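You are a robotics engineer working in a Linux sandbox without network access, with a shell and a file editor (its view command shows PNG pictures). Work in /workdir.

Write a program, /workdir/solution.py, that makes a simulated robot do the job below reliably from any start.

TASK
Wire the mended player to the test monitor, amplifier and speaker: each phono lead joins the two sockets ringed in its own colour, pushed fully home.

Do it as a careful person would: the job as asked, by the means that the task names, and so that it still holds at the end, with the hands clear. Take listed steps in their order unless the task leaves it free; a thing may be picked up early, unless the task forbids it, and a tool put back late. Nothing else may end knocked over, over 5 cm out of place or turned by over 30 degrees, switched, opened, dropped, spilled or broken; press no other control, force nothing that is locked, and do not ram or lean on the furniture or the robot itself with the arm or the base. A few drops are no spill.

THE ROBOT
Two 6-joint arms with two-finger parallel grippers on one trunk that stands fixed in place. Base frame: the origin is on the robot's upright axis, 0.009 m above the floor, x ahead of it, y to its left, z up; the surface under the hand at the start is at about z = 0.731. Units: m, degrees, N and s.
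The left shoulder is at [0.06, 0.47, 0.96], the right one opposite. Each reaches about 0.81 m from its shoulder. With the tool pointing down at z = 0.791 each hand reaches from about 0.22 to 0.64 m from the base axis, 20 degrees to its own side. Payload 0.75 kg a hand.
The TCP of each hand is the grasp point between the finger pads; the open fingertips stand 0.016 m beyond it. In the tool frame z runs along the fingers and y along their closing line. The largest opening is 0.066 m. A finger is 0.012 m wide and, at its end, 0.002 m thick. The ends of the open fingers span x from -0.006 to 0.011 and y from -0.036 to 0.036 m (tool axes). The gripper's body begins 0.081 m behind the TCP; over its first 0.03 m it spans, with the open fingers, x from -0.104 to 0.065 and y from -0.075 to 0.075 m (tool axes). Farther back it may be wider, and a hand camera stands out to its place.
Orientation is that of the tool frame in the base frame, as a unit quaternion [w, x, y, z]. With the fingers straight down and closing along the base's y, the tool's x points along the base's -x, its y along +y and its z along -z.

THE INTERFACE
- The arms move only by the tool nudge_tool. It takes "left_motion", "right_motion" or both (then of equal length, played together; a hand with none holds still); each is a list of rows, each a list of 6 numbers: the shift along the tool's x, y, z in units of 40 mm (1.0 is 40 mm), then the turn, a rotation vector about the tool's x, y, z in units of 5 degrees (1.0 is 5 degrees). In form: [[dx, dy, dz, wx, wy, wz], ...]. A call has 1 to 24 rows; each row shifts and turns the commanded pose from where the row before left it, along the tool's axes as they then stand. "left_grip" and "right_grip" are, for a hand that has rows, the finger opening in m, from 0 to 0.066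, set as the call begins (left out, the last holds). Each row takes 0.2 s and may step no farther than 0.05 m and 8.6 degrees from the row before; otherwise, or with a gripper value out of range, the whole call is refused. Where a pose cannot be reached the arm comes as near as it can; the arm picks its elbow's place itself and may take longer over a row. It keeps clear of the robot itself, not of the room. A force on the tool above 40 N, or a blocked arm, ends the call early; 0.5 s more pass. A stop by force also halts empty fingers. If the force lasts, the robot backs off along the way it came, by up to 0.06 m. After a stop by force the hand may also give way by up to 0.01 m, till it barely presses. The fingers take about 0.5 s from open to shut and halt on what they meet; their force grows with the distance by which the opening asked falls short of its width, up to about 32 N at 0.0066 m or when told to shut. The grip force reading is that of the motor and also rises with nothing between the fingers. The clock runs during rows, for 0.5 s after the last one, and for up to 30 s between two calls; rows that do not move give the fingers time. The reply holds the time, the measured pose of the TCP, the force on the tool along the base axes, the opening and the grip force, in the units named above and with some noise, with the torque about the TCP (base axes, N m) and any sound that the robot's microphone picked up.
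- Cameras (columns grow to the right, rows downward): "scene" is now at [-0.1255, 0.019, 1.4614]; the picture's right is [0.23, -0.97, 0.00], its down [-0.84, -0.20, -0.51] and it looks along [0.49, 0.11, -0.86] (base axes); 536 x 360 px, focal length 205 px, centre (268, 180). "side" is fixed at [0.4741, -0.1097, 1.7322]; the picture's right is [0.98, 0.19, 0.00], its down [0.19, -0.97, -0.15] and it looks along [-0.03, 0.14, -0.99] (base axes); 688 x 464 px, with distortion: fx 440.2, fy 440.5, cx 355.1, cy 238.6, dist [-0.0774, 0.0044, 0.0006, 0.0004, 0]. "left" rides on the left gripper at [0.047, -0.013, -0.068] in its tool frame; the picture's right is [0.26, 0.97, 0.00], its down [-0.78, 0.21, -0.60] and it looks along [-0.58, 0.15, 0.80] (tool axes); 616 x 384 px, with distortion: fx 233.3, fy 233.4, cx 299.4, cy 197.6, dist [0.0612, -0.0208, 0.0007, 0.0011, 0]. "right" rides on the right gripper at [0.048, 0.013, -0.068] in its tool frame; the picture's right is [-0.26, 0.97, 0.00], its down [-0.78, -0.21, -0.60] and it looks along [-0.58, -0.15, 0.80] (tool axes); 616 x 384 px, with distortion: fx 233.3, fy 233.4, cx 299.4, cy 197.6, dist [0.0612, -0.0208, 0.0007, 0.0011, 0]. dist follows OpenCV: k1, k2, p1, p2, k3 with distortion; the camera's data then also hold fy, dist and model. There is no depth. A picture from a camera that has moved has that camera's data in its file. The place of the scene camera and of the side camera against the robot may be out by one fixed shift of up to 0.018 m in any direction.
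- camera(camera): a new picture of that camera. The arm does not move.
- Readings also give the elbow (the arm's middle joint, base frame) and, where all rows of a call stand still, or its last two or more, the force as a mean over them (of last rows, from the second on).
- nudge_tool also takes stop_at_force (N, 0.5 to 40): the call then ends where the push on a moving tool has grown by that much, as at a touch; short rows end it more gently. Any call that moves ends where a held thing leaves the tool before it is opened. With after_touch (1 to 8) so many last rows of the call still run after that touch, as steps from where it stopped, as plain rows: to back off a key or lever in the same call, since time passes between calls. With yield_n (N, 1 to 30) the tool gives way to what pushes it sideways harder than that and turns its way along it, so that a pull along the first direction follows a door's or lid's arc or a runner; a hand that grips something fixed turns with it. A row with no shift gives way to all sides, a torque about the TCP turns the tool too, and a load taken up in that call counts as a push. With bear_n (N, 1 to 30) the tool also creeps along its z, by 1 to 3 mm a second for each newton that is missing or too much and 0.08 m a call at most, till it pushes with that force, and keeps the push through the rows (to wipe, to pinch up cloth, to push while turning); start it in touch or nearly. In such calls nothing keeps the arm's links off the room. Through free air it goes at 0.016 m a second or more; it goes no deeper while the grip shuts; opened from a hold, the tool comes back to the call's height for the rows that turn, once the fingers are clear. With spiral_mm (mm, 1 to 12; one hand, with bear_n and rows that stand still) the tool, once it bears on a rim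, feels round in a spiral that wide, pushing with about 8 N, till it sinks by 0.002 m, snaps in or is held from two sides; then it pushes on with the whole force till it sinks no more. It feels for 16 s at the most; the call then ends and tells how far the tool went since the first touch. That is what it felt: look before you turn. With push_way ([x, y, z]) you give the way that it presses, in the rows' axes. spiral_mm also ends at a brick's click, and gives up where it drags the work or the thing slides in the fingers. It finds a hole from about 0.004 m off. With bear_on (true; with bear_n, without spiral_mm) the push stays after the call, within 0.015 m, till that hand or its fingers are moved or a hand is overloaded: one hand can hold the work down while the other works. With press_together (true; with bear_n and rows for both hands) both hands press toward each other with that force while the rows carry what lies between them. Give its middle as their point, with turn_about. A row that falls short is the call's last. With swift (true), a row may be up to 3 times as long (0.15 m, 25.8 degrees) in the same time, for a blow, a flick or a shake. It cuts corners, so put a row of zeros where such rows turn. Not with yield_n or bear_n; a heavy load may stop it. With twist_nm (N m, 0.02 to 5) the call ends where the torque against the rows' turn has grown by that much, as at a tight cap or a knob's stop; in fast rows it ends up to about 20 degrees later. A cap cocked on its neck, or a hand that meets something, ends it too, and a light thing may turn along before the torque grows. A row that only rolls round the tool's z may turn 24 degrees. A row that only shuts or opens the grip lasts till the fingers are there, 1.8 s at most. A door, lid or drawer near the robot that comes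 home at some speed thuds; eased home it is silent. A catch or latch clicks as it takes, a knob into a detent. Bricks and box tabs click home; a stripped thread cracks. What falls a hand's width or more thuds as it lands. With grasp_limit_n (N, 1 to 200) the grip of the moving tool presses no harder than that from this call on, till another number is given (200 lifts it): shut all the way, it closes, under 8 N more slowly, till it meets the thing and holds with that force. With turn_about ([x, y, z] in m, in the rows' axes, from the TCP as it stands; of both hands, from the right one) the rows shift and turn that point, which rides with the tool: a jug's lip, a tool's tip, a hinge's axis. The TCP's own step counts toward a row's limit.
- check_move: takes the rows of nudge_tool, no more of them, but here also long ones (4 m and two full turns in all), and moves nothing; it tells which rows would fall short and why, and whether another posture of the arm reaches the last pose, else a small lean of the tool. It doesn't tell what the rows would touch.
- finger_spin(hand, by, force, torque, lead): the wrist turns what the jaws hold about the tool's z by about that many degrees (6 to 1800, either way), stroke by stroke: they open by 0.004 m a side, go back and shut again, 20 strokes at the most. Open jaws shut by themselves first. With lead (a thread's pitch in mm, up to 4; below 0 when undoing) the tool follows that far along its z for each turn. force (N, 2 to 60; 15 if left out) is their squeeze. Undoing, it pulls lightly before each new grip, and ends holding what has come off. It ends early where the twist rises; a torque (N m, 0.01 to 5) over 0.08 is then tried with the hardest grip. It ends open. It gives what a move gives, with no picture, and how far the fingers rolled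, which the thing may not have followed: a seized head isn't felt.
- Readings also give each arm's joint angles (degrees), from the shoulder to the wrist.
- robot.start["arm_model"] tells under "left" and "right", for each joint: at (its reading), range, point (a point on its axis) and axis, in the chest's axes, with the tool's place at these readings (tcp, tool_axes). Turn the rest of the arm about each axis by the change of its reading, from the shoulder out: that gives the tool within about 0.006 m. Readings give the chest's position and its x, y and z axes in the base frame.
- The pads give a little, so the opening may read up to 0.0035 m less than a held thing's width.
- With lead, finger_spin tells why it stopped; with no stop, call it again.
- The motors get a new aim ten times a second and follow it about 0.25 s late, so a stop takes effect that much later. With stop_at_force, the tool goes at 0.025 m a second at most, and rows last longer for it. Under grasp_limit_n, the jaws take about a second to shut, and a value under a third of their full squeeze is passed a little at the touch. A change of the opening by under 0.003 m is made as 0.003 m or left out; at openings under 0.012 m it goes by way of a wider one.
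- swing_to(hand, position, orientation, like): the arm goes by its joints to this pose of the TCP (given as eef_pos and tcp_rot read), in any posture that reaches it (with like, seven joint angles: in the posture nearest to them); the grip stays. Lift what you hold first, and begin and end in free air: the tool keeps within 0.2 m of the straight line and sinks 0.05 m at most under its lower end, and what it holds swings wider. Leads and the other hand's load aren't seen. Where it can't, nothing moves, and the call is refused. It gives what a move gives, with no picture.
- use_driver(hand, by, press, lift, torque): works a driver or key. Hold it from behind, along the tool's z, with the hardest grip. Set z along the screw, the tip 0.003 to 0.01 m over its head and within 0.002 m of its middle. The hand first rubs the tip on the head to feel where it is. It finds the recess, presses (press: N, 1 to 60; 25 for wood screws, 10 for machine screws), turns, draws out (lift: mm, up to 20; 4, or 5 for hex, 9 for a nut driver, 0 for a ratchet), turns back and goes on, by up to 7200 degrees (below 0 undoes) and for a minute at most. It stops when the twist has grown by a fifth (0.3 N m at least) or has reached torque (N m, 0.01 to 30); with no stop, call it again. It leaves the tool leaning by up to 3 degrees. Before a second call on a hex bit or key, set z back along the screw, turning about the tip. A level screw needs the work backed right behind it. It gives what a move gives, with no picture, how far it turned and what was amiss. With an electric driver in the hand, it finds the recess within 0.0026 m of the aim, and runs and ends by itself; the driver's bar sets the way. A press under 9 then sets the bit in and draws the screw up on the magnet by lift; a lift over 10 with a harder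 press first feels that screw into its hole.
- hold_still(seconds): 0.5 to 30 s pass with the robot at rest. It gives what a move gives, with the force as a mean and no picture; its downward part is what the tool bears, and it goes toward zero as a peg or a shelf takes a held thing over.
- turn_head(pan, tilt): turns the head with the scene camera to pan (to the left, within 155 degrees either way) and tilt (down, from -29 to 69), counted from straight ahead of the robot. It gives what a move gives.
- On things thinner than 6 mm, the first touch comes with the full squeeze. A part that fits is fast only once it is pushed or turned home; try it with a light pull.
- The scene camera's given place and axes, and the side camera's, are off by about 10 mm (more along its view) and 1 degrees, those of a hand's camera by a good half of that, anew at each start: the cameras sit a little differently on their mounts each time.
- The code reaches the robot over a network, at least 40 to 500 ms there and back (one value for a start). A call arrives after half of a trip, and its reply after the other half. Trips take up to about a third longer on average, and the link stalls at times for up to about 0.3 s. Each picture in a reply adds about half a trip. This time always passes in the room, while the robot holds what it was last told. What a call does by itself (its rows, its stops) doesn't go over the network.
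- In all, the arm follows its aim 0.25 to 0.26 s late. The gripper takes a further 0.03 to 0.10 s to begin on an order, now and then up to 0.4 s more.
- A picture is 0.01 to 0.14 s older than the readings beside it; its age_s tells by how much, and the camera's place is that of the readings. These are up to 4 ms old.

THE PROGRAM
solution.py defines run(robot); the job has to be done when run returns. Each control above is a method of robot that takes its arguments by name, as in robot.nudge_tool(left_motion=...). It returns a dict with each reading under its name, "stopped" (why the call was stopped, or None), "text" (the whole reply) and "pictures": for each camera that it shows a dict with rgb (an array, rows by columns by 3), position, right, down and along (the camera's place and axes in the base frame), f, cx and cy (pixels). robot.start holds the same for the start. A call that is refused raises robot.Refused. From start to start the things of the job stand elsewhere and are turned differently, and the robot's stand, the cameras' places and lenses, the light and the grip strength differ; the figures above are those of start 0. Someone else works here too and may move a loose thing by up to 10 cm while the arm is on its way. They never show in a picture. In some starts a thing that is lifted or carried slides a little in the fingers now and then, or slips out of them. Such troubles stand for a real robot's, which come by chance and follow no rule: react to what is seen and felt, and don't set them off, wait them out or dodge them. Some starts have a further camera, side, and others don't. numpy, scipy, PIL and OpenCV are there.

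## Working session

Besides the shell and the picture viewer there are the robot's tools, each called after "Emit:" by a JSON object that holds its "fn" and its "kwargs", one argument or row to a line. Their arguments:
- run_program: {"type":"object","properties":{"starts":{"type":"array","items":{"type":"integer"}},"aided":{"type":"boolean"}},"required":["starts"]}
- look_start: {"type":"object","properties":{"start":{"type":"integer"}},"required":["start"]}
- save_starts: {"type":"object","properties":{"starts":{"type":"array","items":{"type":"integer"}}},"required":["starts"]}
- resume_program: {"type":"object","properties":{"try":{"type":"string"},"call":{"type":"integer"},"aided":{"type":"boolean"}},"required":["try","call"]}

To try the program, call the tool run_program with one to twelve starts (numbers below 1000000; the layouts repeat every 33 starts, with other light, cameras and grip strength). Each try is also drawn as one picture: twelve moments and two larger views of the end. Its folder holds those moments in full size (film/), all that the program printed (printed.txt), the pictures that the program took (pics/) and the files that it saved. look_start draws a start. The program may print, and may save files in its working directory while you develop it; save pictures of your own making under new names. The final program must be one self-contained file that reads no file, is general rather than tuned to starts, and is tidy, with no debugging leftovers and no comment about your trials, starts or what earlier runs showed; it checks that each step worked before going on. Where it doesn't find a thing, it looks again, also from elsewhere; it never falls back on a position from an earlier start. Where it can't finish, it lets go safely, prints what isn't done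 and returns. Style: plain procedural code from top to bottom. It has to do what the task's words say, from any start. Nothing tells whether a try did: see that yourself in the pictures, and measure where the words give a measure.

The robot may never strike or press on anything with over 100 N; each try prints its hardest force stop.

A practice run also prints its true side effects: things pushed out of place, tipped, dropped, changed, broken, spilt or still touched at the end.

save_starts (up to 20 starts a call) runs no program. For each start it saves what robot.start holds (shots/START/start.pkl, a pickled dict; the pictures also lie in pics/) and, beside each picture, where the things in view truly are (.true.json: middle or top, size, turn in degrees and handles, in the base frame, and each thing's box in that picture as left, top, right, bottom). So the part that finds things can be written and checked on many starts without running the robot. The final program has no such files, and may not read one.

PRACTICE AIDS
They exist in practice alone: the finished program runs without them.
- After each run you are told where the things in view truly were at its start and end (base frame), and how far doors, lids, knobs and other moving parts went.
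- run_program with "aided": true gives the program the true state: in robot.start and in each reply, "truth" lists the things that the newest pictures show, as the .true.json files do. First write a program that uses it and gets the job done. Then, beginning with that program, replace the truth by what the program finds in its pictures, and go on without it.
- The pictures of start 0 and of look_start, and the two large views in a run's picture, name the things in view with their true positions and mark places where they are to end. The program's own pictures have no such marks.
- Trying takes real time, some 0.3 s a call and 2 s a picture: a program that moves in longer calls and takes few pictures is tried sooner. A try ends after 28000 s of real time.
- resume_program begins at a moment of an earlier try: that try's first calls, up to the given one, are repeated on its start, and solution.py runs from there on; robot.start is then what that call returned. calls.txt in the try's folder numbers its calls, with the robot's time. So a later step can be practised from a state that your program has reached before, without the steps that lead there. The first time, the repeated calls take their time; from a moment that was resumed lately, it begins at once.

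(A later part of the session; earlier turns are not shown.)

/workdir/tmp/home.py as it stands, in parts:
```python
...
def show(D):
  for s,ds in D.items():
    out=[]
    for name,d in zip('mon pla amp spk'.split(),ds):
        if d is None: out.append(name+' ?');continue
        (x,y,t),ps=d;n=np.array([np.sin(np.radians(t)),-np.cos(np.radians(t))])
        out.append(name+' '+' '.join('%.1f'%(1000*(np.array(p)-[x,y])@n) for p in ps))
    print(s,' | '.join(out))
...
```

Emit:
{"fn": "run_program", "kwargs": {
  "starts": [9946,9940,13200,13201,13202,13203,13204,13205,13206,13207,13208,13209]
}}

```text
start 9946: the program ran to its end; ended at 2688 s after 1434 calls; force stops 0; side effects: none; picture: runs/056_start9946/film.png
truly, at the start (base frame, m): yellow phono lead middle [0.332, 0.154, 0.751]; yellow phono plug middle [0.322, 0.015, 0.755], turned 4.0 degrees; yellow phono plug middle [0.366, 0.019, 0.755], turned 1.0 degrees; white phono lead middle [0.438, 0.24, 0.751]; white phono plug middle [0.44, 0.101, 0.755], turned -169.0 degrees; white phono plug middle [0.483, 0.108, 0.755], turned 6.0 degrees; red phono lead middle [0.504, -0.282, 0.752]; red phono plug middle [0.43, -0.166, 0.755], turned 27.0 degrees; red phono plug middle [0.471, -0.146, 0.755], turned 23.0 degrees; blue phono lead middle [0.431, -0.293, 0.752]; blue phono plug middle [0.326, -0.199, 0.755], turned -141.0 degrees; blue phono plug middle [0.362, -0.174, 0.755], turned -143.0 degrees; test amplifier middle [0.623, -0.192, 0.792], turned -86.0 degrees; test speaker middle [0.636, -0.382, 0.85], turned -86.0 degrees; test monitor middle [0.583, 0.291, 0.845], turned -86.0 degrees; mended player middle [0.604, 0.062, 0.783], turned -86.0 degrees
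truly, at the end (base frame, m): yellow phono lead middle [0.398, 0.145, 0.771]; yellow phono plug middle [0.485, 0.248, 0.784], turned 88.0 degrees; yellow phono plug middle [0.496, 0.13, 0.784], turned 76.0 degrees; white phono lead middle [0.414, -0.004, 0.77]; white phono plug middle [0.502, 0.04, 0.784], turned 89.0 degrees; white phono plug middle [0.514, -0.127, 0.784], turned 90.0 degrees; red phono lead middle [0.483, -0.155, 0.773]; red phono plug middle [0.507, -0.02, 0.784], turned -84.0 degrees; red phono plug middle [0.518, -0.187, 0.784], turned -85.0 degrees; blue phono lead middle [0.518, -0.294, 0.777]; blue phono plug middle [0.523, -0.267, 0.785], turned -85.0 degrees; blue phono plug middle [0.531, -0.375, 0.784], turned -88.0 degrees; test monitor middle [0.583, 0.291, 0.845], turned -86.0 degrees; test speaker middle [0.635, -0.38, 0.85], turned -87.0 degrees; blue cloth middle [0.495, 0.675, 0.769], its own corners [[0.628, 0.636, 0.749], [0.577, 0.708, 0.749], [0.426, 0.733, 0.749], [0.37, 0.585, 0.771]], 28% lying open; test amplifier middle [0.624, -0.19, 0.792], turned -86.0 degrees

start 9940: the program ran to its end; ended at 1930 s after 1248 calls; force stops 0; side effects: none; picture: runs/056_start9940/film.png
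truly, at the start (base frame, m): yellow phono lead middle [0.391, 0.311, 0.748]; yellow phono plug middle [0.283, 0.223, 0.751], turned -42.0 degrees; yellow phono plug middle [0.316, 0.194, 0.751], turned -46.0 degrees; white phono lead middle [0.496, 0.213, 0.748]; white phono plug middle [0.391, 0.121, 0.751], turned 142.0 degrees; white phono plug middle [0.424, 0.093, 0.751], turned 147.0 degrees; red phono lead middle [0.311, -0.213, 0.749]; red phono plug middle [0.314, -0.075, 0.751], turned 171.0 degrees; red phono plug middle [0.358, -0.081, 0.751], turned 170.0 degrees; blue phono lead middle [0.285, -0.325, 0.748]; blue phono plug middle [0.28, -0.186, 0.751], turned 173.0 degrees; blue phono plug middle [0.324, -0.191, 0.751], turned 176.0 degrees; test amplifier middle [0.541, -0.219, 0.789], turned -94.0 degrees; test speaker middle [0.516, -0.415, 0.847], turned -97.0 degrees; mended player middle [0.56, 0.035, 0.78], turned -94.0 degrees; test monitor middle [0.574, 0.265, 0.842], turned -94.0 degrees
truly, at the end (base frame, m): yellow phono lead middle [0.386, 0.105, 0.769]; yellow phono plug middle [0.463, 0.116, 0.781], turned 82.0 degrees; yellow phono plug middle [0.463, 0.234, 0.781], turned 57.0 degrees; white phono lead middle [0.411, -0.025, 0.78]; white phono plug middle [0.455, 0.027, 0.781], turned 85.0 degrees; white phono plug middle [0.442, -0.142, 0.781], turned -98.0 degrees; red phono lead middle [0.337, -0.163, 0.764]; red phono plug middle [0.451, -0.033, 0.782], turned 66.0 degrees; red phono plug middle [0.437, -0.202, 0.781], turned -99.0 degrees; blue phono lead middle [0.326, -0.265, 0.764]; blue phono plug middle [0.431, -0.281, 0.781], turned -98.0 degrees; blue phono plug middle [0.416, -0.393, 0.781], turned 84.0 degrees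; test speaker middle [0.517, -0.415, 0.847], turned -97.0 degrees; test monitor middle [0.566, 0.262, 0.842], turned -94.0 degrees; test amplifier middle [0.541, -0.219, 0.789], turned -94.0 degrees; blue cloth middle [0.542, 0.657, 0.766], its own corners [[0.668, 0.599, 0.746], [0.629, 0.677, 0.746], [0.483, 0.725, 0.746], [0.406, 0.587, 0.767]], 28% lying open

start 13200: the program ran to its end; ended at 1559 s after 876 calls; force stops 0; side effects: none; picture: runs/056_start13200/film.png
truly, at the start (base frame, m): yellow phono lead middle [0.365, 0.254, 0.743]; yellow phono plug middle [0.289, 0.137, 0.746], turned -25.0 degrees; yellow phono plug middle [0.329, 0.12, 0.746], turned -28.0 degrees; white phono lead middle [0.468, 0.198, 0.743]; white phono plug middle [0.454, 0.067, 0.746], turned 170.0 degrees; white phono plug middle [0.497, 0.058, 0.746], turned -13.0 degrees; red phono lead middle [0.392, -0.228, 0.743]; red phono plug middle [0.431, -0.095, 0.746], turned -27.0 degrees; red phono plug middle [0.471, -0.113, 0.746], turned 159.0 degrees; blue phono lead middle [0.297, -0.151, 0.743]; blue phono plug middle [0.334, -0.017, 0.746], turned 156.0 degrees; blue phono plug middle [0.374, -0.035, 0.746], turned 156.0 degrees; test amplifier middle [0.622, -0.165, 0.784], turned -90.0 degrees; test monitor middle [0.606, 0.33, 0.837], turned -86.0 degrees; test speaker middle [0.606, -0.384, 0.842], turned -102.0 degrees; mended player middle [0.62, 0.09, 0.775], turned -90.0 degrees
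truly, at the end (base frame, m): yellow phono lead middle [0.42, 0.27, 0.757]; yellow phono plug middle [0.508, 0.288, 0.776], turned 94.0 degrees; yellow phono plug middle [0.517, 0.164, 0.776], turned 80.0 degrees; white phono lead middle [0.386, -0.016, 0.759]; white phono plug middle [0.517, -0.097, 0.777], turned 91.0 degrees; white phono plug middle [0.518, 0.074, 0.776], turned -88.0 degrees; red phono lead middle [0.389, -0.077, 0.754]; red phono plug middle [0.518, 0.014, 0.776], turned -92.0 degrees; red phono plug middle [0.518, -0.158, 0.776], turned -97.0 degrees; blue phono lead middle [0.387, -0.292, 0.757]; blue phono plug middle [0.507, -0.351, 0.776], turned -106.0 degrees; blue phono plug middle [0.52, -0.238, 0.776], turned -95.0 degrees; test speaker middle [0.606, -0.384, 0.842], turned -103.0 degrees; test monitor middle [0.606, 0.33, 0.837], turned -86.0 degrees

start 13201: the program ran to its end; ended at 1259 s after 780 calls; force stops 0; side effects: none; picture: runs/056_start13201/film.png
truly, at the start (base frame, m): yellow phono lead middle [0.317, 0.156, 0.742]; yellow phono plug middle [0.312, 0.016, 0.744], turned -169.0 degrees; yellow phono plug middle [0.355, 0.024, 0.744], turned 9.0 degrees; white phono lead middle [0.306, 0.209, 0.741]; white phono plug middle [0.386, 0.093, 0.744], turned -172.0 degrees; white phono plug middle [0.416, 0.125, 0.744], turned -141.0 degrees; red phono lead middle [0.408, -0.179, 0.74]; red phono plug middle [0.343, -0.053, 0.744], turned -3.0 degrees; red phono plug middle [0.387, -0.054, 0.744], turned -179.0 degrees; blue phono lead middle [0.326, -0.271, 0.74]; blue phono plug middle [0.3, -0.134, 0.744], turned -178.0 degrees; blue phono plug middle [0.344, -0.133, 0.744],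 turned -178.0 degrees; mended player middle [0.6, 0.095, 0.772], turned -83.0 degrees; test amplifier middle [0.63, -0.158, 0.781], turned -83.0 degrees; test monitor middle [0.57, 0.323, 0.834], turned -83.0 degrees; test speaker middle [0.615, -0.364, 0.839], turned -91.0 degrees
truly, at the end (base frame, m): yellow phono lead middle [0.405, 0.141, 0.782]; yellow phono plug middle [0.489, 0.157, 0.773], turned 82.0 degrees; yellow phono plug middle [0.473, 0.275, 0.774], turned 153.0 degrees; white phono lead middle [0.424, 0.039, 0.776]; white phono plug middle [0.5, 0.068, 0.773], turned -82.0 degrees; white phono plug middle [0.519, -0.1, 0.775], turned 110.0 degrees; red phono lead middle [0.456, -0.131, 0.759]; red phono plug middle [0.526, -0.16, 0.774], turned 96.0 degrees; red phono plug middle [0.507, 0.008, 0.773], turned -95.0 degrees; blue phono lead middle [0.402, -0.299, 0.753]; blue phono plug middle [0.519, -0.35, 0.773], turned 90.0 degrees; blue phono plug middle [0.536, -0.24, 0.773], turned -93.0 degrees; test monitor middle [0.57, 0.323, 0.834], turned -83.0 degrees; test speaker middle [0.622, -0.364, 0.839], turned -92.0 degrees; blue cloth middle [0.464, 0.702, 0.758], its own corners [[0.599, 0.669, 0.738], [0.545, 0.739, 0.738], [0.394, 0.757, 0.738], [0.344, 0.607, 0.76]], 28% lying open

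start 13202: the program ran to its end; ended at 1570 s after 930 calls; force stops 0; side effects: none; picture: runs/056_start13202/film.png
truly, at the start (base frame, m): yellow phono lead middle [0.286, 0.278, 0.739]; yellow phono plug middle [0.301, 0.14, 0.743], turned 14.0 degrees; yellow phono plug middle [0.344, 0.151, 0.743], turned 11.0 degrees; white phono lead middle [0.462, 0.261, 0.74]; white phono plug middle [0.407, 0.133, 0.743], turned 166.0 degrees; white phono plug middle [0.45, 0.122, 0.743], turned 166.0 degrees; red phono lead middle [0.345, -0.108, 0.739]; red phono plug middle [0.321, 0.031, 0.743], turned -22.0 degrees; red phono plug middle [0.362, 0.015, 0.743], turned 161.0 degrees; blue phono lead middle [0.321, -0.293, 0.739]; blue phono plug middle [0.253, -0.172, 0.743], turned -159.0 degrees; blue phono plug middle [0.294, -0.156, 0.743], turned -159.0 degrees; test monitor middle [0.588, 0.297, 0.833], turned -92.0 degrees; mended player middle [0.584, 0.067, 0.771], turned -92.0 degrees; test amplifier middle [0.575, -0.188, 0.78], turned -92.0 degrees; test speaker middle [0.567, -0.377, 0.838], turned -92.0 degrees
truly, at the end (base frame, m): yellow phono lead middle [0.394, 0.138, 0.76]; yellow phono plug middle [0.484, 0.153, 0.773], turned 86.0 degrees; yellow phono plug middle [0.486, 0.265, 0.773], turned 54.0 degrees; white phono lead middle [0.406, -0.002, 0.766]; white phono plug middle [0.473, -0.114, 0.773], turned -92.0 degrees; white phono plug middle [0.481, 0.064, 0.773], turned 92.0 degrees; red phono lead middle [0.39, -0.121, 0.756]; red phono plug middle [0.47, -0.173, 0.773], turned 89.0 degrees; red phono plug middle [0.478, 0.003, 0.772], turned -100.0 degrees; blue phono lead middle [0.366, -0.337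, 0.751]; blue phono plug middle [0.467, -0.254, 0.772], turned -102.0 degrees; blue phono plug middle [0.463, -0.363, 0.773], turned 87.0 degrees; test speaker middle [0.567, -0.377, 0.838], turned -92.0 degrees; test monitor middle [0.588, 0.297, 0.833], turned -92.0 degrees; test amplifier middle [0.575, -0.188, 0.78], turned -92.0 degrees; blue cloth middle [0.542, 0.688, 0.758], its own corners [[0.67, 0.635, 0.737], [0.627, 0.712, 0.737], [0.48, 0.754, 0.737], [0.408, 0.613, 0.759]], 28% lying open

start 13203: the program ran to its end; ended at 1313 s after 829 calls; force stops 0; side effects: none; picture: runs/056_start13203/film.png
truly, at the start (base frame, m): yellow phono lead middle [0.346, 0.153, 0.748]; yellow phono plug middle [0.272, 0.033, 0.75], turned 157.0 degrees; yellow phono plug middle [0.313, 0.02, 0.75], turned 153.0 degrees; white phono lead middle [0.37, 0.13, 0.747]; white phono plug middle [0.386, -0.011, 0.75], turned -165.0 degrees; white phono plug middle [0.428, 0.005, 0.75], turned -165.0 degrees; red phono lead middle [0.39, -0.302, 0.746]; red phono plug middle [0.372, -0.164, 0.75], turned -1.0 degrees; red phono plug middle [0.416, -0.165, 0.75], turned -180.0 degrees; blue phono lead middle [0.367, -0.388, 0.748]; blue phono plug middle [0.295, -0.265, 0.75], turned -157.0 degrees; blue phono plug middle [0.336, -0.256, 0.75], turned -174.0 degrees; test monitor middle [0.552, 0.252, 0.84], turned -85.0 degrees; test amplifier middle [0.595, -0.231, 0.787], turned -85.0 degrees; test speaker middle [0.582, -0.438, 0.845], turned -93.0 degrees; mended player middle [0.574, 0.023, 0.778], turned -85.0 degrees
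truly, at the end (base frame, m): yellow phono lead middle [0.384, 0.082, 0.763]; yellow phono plug middle [0.454, 0.208, 0.779], turned -76.0 degrees; yellow phono plug middle [0.466, 0.09, 0.779], turned -81.0 degrees; white phono lead middle [0.393, -0.037, 0.767]; white phono plug middle [0.473, 0.0, 0.78], turned -85.0 degrees; white phono plug middle [0.486, -0.169, 0.78], turned 95.0 degrees; red phono lead middle [0.355, -0.158, 0.758]; red phono plug middle [0.478, -0.06, 0.78], turned -109.0 degrees; red phono plug middle [0.49, -0.229, 0.78], turned 105.0 degrees; blue phono lead middle [0.398, -0.415, 0.76]; blue phono plug middle [0.481, -0.421, 0.78], turned -100.0 degrees; blue phono plug middle [0.496, -0.309, 0.779], turned 106.0 degrees; test speaker middle [0.584, -0.438, 0.845], turned -94.0 degrees; test monitor middle [0.552, 0.252, 0.84], turned -85.0 degrees; blue cloth middle [0.461, 0.635, 0.765], its own corners [[0.595, 0.597, 0.744], [0.544, 0.668, 0.744], [0.393, 0.693, 0.744], [0.337, 0.544, 0.766]], 28% lying open; test amplifier middle [0.596, -0.231, 0.787], turned -86.0 degrees

start 13204: the program ran to its end; ended at 1895 s after 1091 calls; force stops 0; side effects: none; picture: runs/056_start13204/film.png
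truly, at the start (base frame, m): yellow phono lead middle [0.341, 0.305, 0.733]; yellow phono plug middle [0.316, 0.168, 0.737], turned -2.0 degrees; yellow phono plug middle [0.36, 0.167, 0.737], turned -5.0 degrees; white phono lead middle [0.525, 0.222, 0.733]; white phono plug middle [0.429, 0.121, 0.737], turned 146.0 degrees; white phono plug middle [0.465, 0.096, 0.737], turned -35.0 degrees; red phono lead middle [0.466, -0.149, 0.733]; red phono plug middle [0.418, -0.018, 0.737], turned 11.0 degrees; red phono plug middle [0.461, -0.01, 0.737], turned 10.0 degrees; blue phono lead middle [0.346, -0.285, 0.733]; blue phono plug middle [0.277, -0.164, 0.737], turned -158.0 degrees; blue phono plug middle [0.318, -0.148, 0.737], turned -158.0 degrees; test speaker middle [0.568, -0.386, 0.832], turned -90.0 degrees; test amplifier middle [0.591, -0.192, 0.775], turned -92.0 degrees; test monitor middle [0.604, 0.293, 0.828], turned -92.0 degrees; mended player middle [0.6, 0.063, 0.766], turned -92.0 degrees
truly, at the end (base frame, m): yellow phono lead middle [0.417, 0.255, 0.747]; yellow phono plug middle [0.496, 0.244, 0.767], turned 101.0 degrees; yellow phono plug middle [0.498, 0.141, 0.767], turned -89.0 degrees; white phono lead middle [0.441, -0.034, 0.755]; white phono plug middle [0.495, 0.05, 0.767], turned 89.0 degrees; white phono plug middle [0.49, -0.118, 0.767], turned -90.0 degrees; red phono lead middle [0.374, -0.109, 0.754]; red phono plug middle [0.493, -0.01, 0.767], turned -89.0 degrees; red phono plug middle [0.488, -0.178, 0.767], turned -92.0 degrees; blue phono lead middle [0.37, -0.348, 0.747]; blue phono plug middle [0.465, -0.374, 0.767], turned 86.0 degrees; blue phono plug middle [0.485, -0.258, 0.767], turned -170.0 degrees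; test speaker middle [0.569, -0.386, 0.832], turned -91.0 degrees; test monitor middle [0.596, 0.282, 0.827], turned -88.0 degrees; test amplifier middle [0.592, -0.191, 0.774], turned -92.0 degrees

start 13205: the program ran to its end; ended at 1447 s after 856 calls; force stops 0; side effects: none; picture: runs/056_start13205/film.png
truly, at the start (base frame, m): yellow phono lead middle [0.296, 0.171, 0.749]; yellow phono plug middle [0.305, 0.032, 0.753], turned 12.0 degrees; yellow phono plug middle [0.348, 0.041, 0.753], turned 9.0 degrees; white phono lead middle [0.404, 0.095, 0.749]; white phono plug middle [0.461, -0.032, 0.753], turned -146.0 degrees; white phono plug middle [0.497, -0.008, 0.753], turned 29.0 degrees; red phono lead middle [0.517, -0.32, 0.749]; red phono plug middle [0.484, -0.185, 0.753], turned 3.0 degrees; red phono plug middle [0.528, -0.181, 0.753], turned -171.0 degrees; blue phono lead middle [0.221, -0.15, 0.73]; blue phono plug middle [0.258, -0.019, 0.753], turned 152.0 degrees; blue phono plug middle [0.296, -0.04, 0.753], turned 150.0 degrees; test amplifier middle [0.669, -0.16, 0.79], turned -84.0 degrees; test speaker middle [0.679, -0.357, 0.848], turned -83.0 degrees; mended player middle [0.64, 0.093, 0.781], turned -84.0 degrees; test monitor middle [0.611, 0.321, 0.843], turned -84.0 degrees
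truly, at the end (base frame, m): yellow phono lead middle [0.404, 0.227, 0.763]; yellow phono plug middle [0.515, 0.275, 0.783], turned 107.0 degrees; yellow phono plug middle [0.53, 0.157, 0.782], turned 59.0 degrees; white phono lead middle [0.418, -0.027, 0.761]; white phono plug middle [0.557, -0.102, 0.782], turned 90.0 degrees; white phono plug middle [0.539, 0.067, 0.782], turned -80.0 degrees; red phono lead middle [0.44, -0.093, 0.765]; red phono plug middle [0.563, -0.162, 0.783], turned 89.0 degrees; red phono plug middle [0.546, 0.008, 0.782], turned -86.0 degrees; blue phono lead middle [0.443, -0.315, 0.762]; blue phono plug middle [0.572, -0.241, 0.782], turned 106.0 degrees; blue phono plug middle [0.581, -0.358, 0.782], turned 98.0 degrees; test monitor middle [0.611, 0.321, 0.843], turned -84.0 degrees; test speaker middle [0.685, -0.356, 0.848], turned -84.0 degrees; blue cloth middle [0.508, 0.701, 0.767], its own corners [[0.642, 0.668, 0.747], [0.589, 0.737, 0.747], [0.437, 0.757, 0.747], [0.387, 0.607, 0.769]], 28% lying open

start 13206: the program ran to its end; ended at 1532 s after 927 calls; force stops 0; side effects: none; picture: runs/056_start13206/film.png
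truly, at the start (base frame, m): yellow phono lead middle [0.3, 0.209, 0.739]; yellow phono plug middle [0.288, 0.07, 0.742], turned 3.0 degrees; yellow phono plug middle [0.332, 0.073, 0.742], turned 0.0 degrees; white phono lead middle [0.464, -0.006, 0.739]; white phono plug middle [0.371, -0.11, 0.742], turned 150.0 degrees; white phono plug middle [0.409, -0.133, 0.742], turned 148.0 degrees; red phono lead middle [0.357, -0.373, 0.739]; red phono plug middle [0.359, -0.234, 0.742], turned -12.0 degrees; red phono plug middle [0.402, -0.241, 0.742], turned 174.0 degrees; blue phono lead middle [0.214, -0.222, 0.739]; blue phono plug middle [0.21, -0.083, 0.742], turned 173.0 degrees; blue phono plug middle [0.254, -0.088, 0.742], turned 173.0 degrees; test monitor middle [0.591, 0.209, 0.833], turned -91.0 degrees; mended player middle [0.594, -0.034, 0.771], turned -95.0 degrees; test amplifier middle [0.573, -0.289, 0.78], turned -95.0 degrees
truly, at the end (base frame, m): yellow phono lead middle [0.405, 0.168, 0.752]; yellow phono plug middle [0.489, 0.176, 0.772], turned 84.0 degrees; yellow phono plug middle [0.497, 0.049, 0.772], turned 76.0 degrees; white phono lead middle [0.406, -0.107, 0.769]; white phono plug middle [0.49, -0.041, 0.772], turned -95.0 degrees; white phono plug middle [0.476, -0.21, 0.772], turned -91.0 degrees; red phono lead middle [0.348, -0.186, 0.753]; red phono plug middle [0.485, -0.101, 0.773], turned 78.0 degrees; red phono plug middle [0.471, -0.27, 0.772], turned -99.0 degrees; blue phono lead middle [0.34, -0.41, 0.752]; blue phono plug middle [0.465, -0.351, 0.772], turned -101.0 degrees; blue phono plug middle [0.454, -0.459, 0.772], turned -94.0 degrees; test speaker middle [0.557, -0.478, 0.838], turned -95.0 degrees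; test amplifier middle [0.575, -0.289, 0.78], turned -95.0 degrees; test monitor middle [0.591, 0.209, 0.833], turned -91.0 degrees; blue cloth middle [0.58, 0.588, 0.757], its own corners [[0.705, 0.529, 0.737], [0.666, 0.608, 0.737], [0.521, 0.656, 0.737], [0.443, 0.518, 0.758]], 28% lying open

start 13207: the program ran to its end; ended at 1412 s after 923 calls; force stops 0; side effects: none; picture: runs/056_start13207/film.png
truly, at the start (base frame, m): yellow phono lead middle [0.437, 0.257, 0.733]; yellow phono plug middle [0.329, 0.169, 0.736], turned -42.0 degrees; yellow phono plug middle [0.362, 0.14, 0.736], turned -46.0 degrees; white phono lead middle [0.542, 0.159, 0.733]; white phono plug middle [0.437, 0.067, 0.736], turned 142.0 degrees; white phono plug middle [0.471, 0.039, 0.736], turned 147.0 degrees; red phono lead middle [0.357, -0.266, 0.733]; red phono plug middle [0.36, -0.128, 0.736], turned 171.0 degrees; red phono plug middle [0.404, -0.134, 0.736], turned 170.0 degrees; blue phono lead middle [0.331, -0.379, 0.733]; blue phono plug middle [0.326, -0.239, 0.736], turned 173.0 degrees; blue phono plug middle [0.37, -0.245, 0.736], turned 176.0 degrees; test amplifier middle [0.587, -0.273, 0.773], turned -94.0 degrees; test speaker middle [0.562, -0.469, 0.831], turned -97.0 degrees; mended player middle [0.606, -0.019, 0.765], turned -94.0 degrees; test monitor middle [0.62, 0.211, 0.827], turned -94.0 degrees
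truly, at the end (base frame, m): yellow phono lead middle [0.451, 0.16, 0.758]; yellow phono plug middle [0.507, 0.182, 0.766], turned 89.0 degrees; yellow phono plug middle [0.509, 0.063, 0.766], turned 88.0 degrees; white phono lead middle [0.427, -0.107, 0.76]; white phono plug middle [0.488, -0.196, 0.766], turned 86.0 degrees; white phono plug middle [0.502, -0.026, 0.766], turned 87.0 degrees; red phono lead middle [0.421, -0.24, 0.748]; red phono plug middle [0.484, -0.256, 0.766], turned 89.0 degrees; red phono plug middle [0.497, -0.087, 0.765], turned -98.0 degrees; blue phono lead middle [0.373, -0.357, 0.747]; blue phono plug middle [0.478, -0.335, 0.766], turned -111.0 degrees; blue phono plug middle [0.461, -0.446, 0.766], turned -100.0 degrees; test speaker middle [0.562, -0.469, 0.831], turned -97.0 degrees; test amplifier middle [0.588, -0.273, 0.773], turned -94.0 degrees; test monitor middle [0.611, 0.209, 0.826], turned -94.0 degrees; blue cloth middle [0.589, 0.604, 0.751], its own corners [[0.714, 0.545, 0.731], [0.675, 0.624, 0.731], [0.53, 0.671, 0.731], [0.452, 0.533, 0.752]], 28% lying open

start 13208: the program ran to its end; ended at 1382 s after 813 calls; force stops 0; side effects: none; picture: runs/056_start13208/film.png
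truly, at the start (base frame, m): yellow phono lead middle [0.438, 0.152, 0.739]; yellow phono plug middle [0.34, 0.053, 0.743], turned -37.0 degrees; yellow phono plug middle [0.376, 0.028, 0.743], turned -44.0 degrees; white phono lead middle [0.512, 0.156, 0.741]; white phono plug middle [0.447, 0.048, 0.743], turned 161.0 degrees; white phono plug middle [0.488, 0.033, 0.743], turned -20.0 degrees; red phono lead middle [0.386, -0.149, 0.74]; red phono plug middle [0.432, -0.018, 0.743], turned 152.0 degrees; red phono plug middle [0.471, -0.039, 0.743], turned -29.0 degrees; blue phono lead middle [0.373, -0.281, 0.739]; blue phono plug middle [0.338, -0.144, 0.743], turned -133.0 degrees; blue phono plug middle [0.393, -0.143, 0.743], turned 11.0 degrees; test amplifier middle [0.655, -0.175, 0.78], turned -91.0 degrees; test speaker middle [0.649, -0.37, 0.838], turned -93.0 degrees
truly, at the end (base frame, m): yellow phono lead middle [0.481, 0.201, 0.752]; yellow phono plug middle [0.536, 0.275, 0.773], turned -83.0 degrees; yellow phono plug middle [0.557, 0.157, 0.773], turned 92.0 degrees; white phono lead middle [0.51, 0.062, 0.765]; white phono plug middle [0.555, 0.068, 0.773], turned 87.0 degrees; white phono plug middle [0.552, -0.104, 0.773], turned 88.0 degrees; red phono lead middle [0.444, -0.13, 0.753]; red phono plug middle [0.554, 0.006, 0.772], turned -91.0 degrees; red phono plug middle [0.551, -0.164, 0.772], turned -98.0 degrees; blue phono lead middle [0.446, -0.27, 0.747]; blue phono plug middle [0.547, -0.357, 0.773], turned -95.0 degrees; blue phono plug middle [0.55, -0.244, 0.773], turned -92.0 degrees; test speaker middle [0.651, -0.371, 0.838], turned -92.0 degrees; test monitor middle [0.635, 0.317, 0.833], turned -87.0 degrees

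start 13209: the program ran to its end; ended at 1158 s after 746 calls; force stops 0; side effects: none; picture: runs/056_start13209/film.png
truly, at the start (base frame, m): yellow phono lead middle [0.28, 0.117, 0.737]; yellow phono plug middle [0.364, 0.01, 0.739], turned 43.0 degrees; yellow phono plug middle [0.396, 0.04, 0.739], turned 43.0 degrees; white phono lead middle [0.275, 0.222, 0.735]; white phono plug middle [0.298, 0.084, 0.739], turned -159.0 degrees; white phono plug middle [0.34, 0.098, 0.739], turned 19.0 degrees; red phono lead middle [0.417, -0.244, 0.735]; red phono plug middle [0.368, -0.114, 0.739], turned 9.0 degrees; red phono plug middle [0.411, -0.105, 0.739], turned -165.0 degrees; blue phono lead middle [0.277, -0.176, 0.735]; blue phono plug middle [0.194, -0.064, 0.739], turned -152.0 degrees; blue phono plug middle [0.233, -0.044, 0.739], turned -152.0 degrees; test amplifier middle [0.561, -0.129, 0.776], turned -84.0 degrees; mended player middle [0.535, 0.125, 0.767], turned -84.0 degrees; test monitor middle [0.488, 0.368, 0.829], turned -79.0 degrees; test speaker middle [0.571, -0.321, 0.834], turned -83.0 degrees
truly, at the end (base frame, m): yellow phono lead middle [0.283, 0.217, 0.75]; yellow phono plug middle [0.424, 0.189, 0.768], turned 26.0 degrees; yellow phono plug middle [0.396, 0.314, 0.768], turned -11.0 degrees; white phono lead middle [0.312, 0.011, 0.748]; white phono plug middle [0.45, -0.07, 0.769], turned 103.0 degrees; white phono plug middle [0.434, 0.099, 0.768], turned 78.0 degrees; red phono lead middle [0.396, -0.097, 0.751]; red phono plug middle [0.44, 0.039, 0.768], turned 137.0 degrees; red phono plug middle [0.456, -0.13, 0.769], turned 90.0 degrees; blue phono lead middle [0.375, -0.258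, 0.764]; blue phono plug middle [0.465, -0.209, 0.768], turned -84.0 degrees; blue phono plug middle [0.472, -0.325, 0.768], turned 93.0 degrees; test monitor middle [0.488, 0.368, 0.829], turned -79.0 degrees; test speaker middle [0.577, -0.322, 0.834], turned -83.0 degrees; blue cloth middle [0.407, 0.734, 0.753], its own corners [[0.541, 0.699, 0.733], [0.489, 0.769, 0.733], [0.337, 0.79, 0.733], [0.285, 0.641, 0.754]], 28% lying open; mended player middle [0.537, 0.125, 0.767], turned -84.0 degrees
```

```bash
cd /workdir; cat runs/056*/printed.txt
cat > tmp/home3.py <<'E'
from home import show
show({
9946:[((.583,.291,-86),[(.485,.248)]),((.604,.062,-86),[(.496,.13),(.502,.04),(.507,-.02)]),((.624,-.19,-86),[(.514,-.127),(.518,-.187),(.523,-.267)]),((.635,-.38,-87),[(.531,-.375)])],
9940:[((.566,.262,-94),[(.463,.234)]),((.56,.035,-94),[(.463,.116),(.455,.027),(.451,-.033)]),((.541,-.219,-94),[(.442,-.142),(.437,-.202),(.431,-.281)]),((.517,-.415,-97),[(.416,-.393)])],
13200:[((.606,.33,-86),[(.508,.288)]),((.62,.09,-90),[(.517,.164),(.518,.074),(.518,.014)]),((.622,-.165,-90),[(.517,-.097),(.518,-.158),(.52,-.238)]),((.606,-.384,-103),[(.507,-.351)])],
13201:[((.57,.323,-83),[(.473,.275)]),((.6,.095,-83),[(.489,.157),(.5,.068),(.507,.008)]),((.63,-.158,-83),[(.519,-.1),(.526,-.16),(.536,-.24)]),((.622,-.364,-92),[(.519,-.35)])],
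13202:[((.588,.297,-92),[(.486,.265)]),((.584,.067,-92),[(.484,.153),(.481,.064),(.478,.003)]),((.575,-.188,-92),[(.473,-.114),(.47,-.173),(.467,-.254)]),((.567,-.377,-92),[(.463,-.363)])],
13203:[((.552,.252,-85),[(.454,.208)]),((.574,.023,-85),[(.466,.09),(.473,0),(.478,-.06)]),((.596,-.231,-86),[(.486,-.169),(.49,-.229),(.496,-.309)]),((.584,-.438,-94),[(.481,-.421)])],
13204:[((.596,.282,-88),[(.496,.244)]),((.6,.063,-92),[(.498,.141),(.495,.05),(.493,-.01)]),((.592,-.191,-92),[(.49,-.118),(.488,-.178),(.485,-.258)]),((.569,-.386,-91),[(.465,-.374)])],
13205:[((.611,.321,-84),[(.515,.275)]),((.64,.093,-84),[(.53,.157),(.539,.067),(.546,.008)]),((.669,-.16,-84),[(.557,-.102),(.563,-.162),(.572,-.241)]),((.685,-.356,-84),[(.581,-.358)])],
13206:[((.591,.209,-91),[(.489,.176)]),((.594,-.034,-95),[(.497,.049),(.49,-.041),(.485,-.101)]),((.575,-.289,-95),[(.476,-.21),(.471,-.27),(.465,-.351)]),((.557,-.478,-95),[(.454,-.459)])],
13207:[((.611,.209,-94),[(.507,.182)]),((.606,-.019,-94),[(.509,.063),(.502,-.026),(.497,-.087)]),((.588,-.273,-94),[(.488,-.196),(.484,-.256),(.478,-.335)]),((.562,-.469,-97),[(.461,-.446)])],
13208:[((.635,.317,-87),[(.536,.275)]),((.659,.08,-91),[(.557,.157),(.555,.068),(.554,.006)]),((.655,-.175,-91),[(.552,-.104),(.551,-.164),(.55,-.244)]),((.651,-.371,-92),[(.547,-.357)])],
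13209:[((.488,.368,-79),[(.396,.314)]),((.537,.125,-84),[(.424,.189),(.434,.099),(.44,.039)]),((.561,-.129,-84),[(.45,-.07),(.456,-.13),(.465,-.209)]),((.577,-.322,-83),[(.472,-.325)])],
})
E
cd tmp && python3 home3.py
```

```text
9946 mon 100.8 | pla 103.0 103.3 102.5 | amp 105.3 105.5 106.1 | spk 103.6
9940 mon 100.8 | pla 102.4 104.2 104.0 | amp 104.1 104.9 105.4 | spk 102.9
13200 mon 100.7 | pla 103.0 102.0 102.0 | amp 105.0 104.0 102.0 | spk 103.9
13201 mon 102.1 | pla 102.6 102.5 102.9 | amp 103.1 103.5 103.3 | spk 103.4
13202 mon 100.8 | pla 102.9 102.8 103.7 | amp 104.5 105.5 105.6 | spk 104.4
13203 mon 101.5 | pla 101.7 102.6 102.9 | amp 105.4 105.6 105.2 | spk 103.9
13204 mon 101.3 | pla 104.7 104.5 104.4 | amp 104.5 104.4 104.6 | spk 104.2
13205 mon 100.3 | pla 102.7 103.2 102.4 | amp 105.3 105.6 104.9 | spk 103.6
13206 mon 101.4 | pla 103.9 103.0 102.7 | amp 105.5 105.3 104.2 | spk 104.3
13207 mon 101.9 | pla 102.5 103.3 104.0 | amp 105.1 104.9 105.4 | spk 103.1
13208 mon 101.1 | pla 103.3 103.8 103.7 | amp 104.2 104.2 103.8 | spk 104.4
13209 mon 100.6 | pla 105.7 105.2 105.5 | amp 104.2 104.5 103.8 | spk 104.6
```

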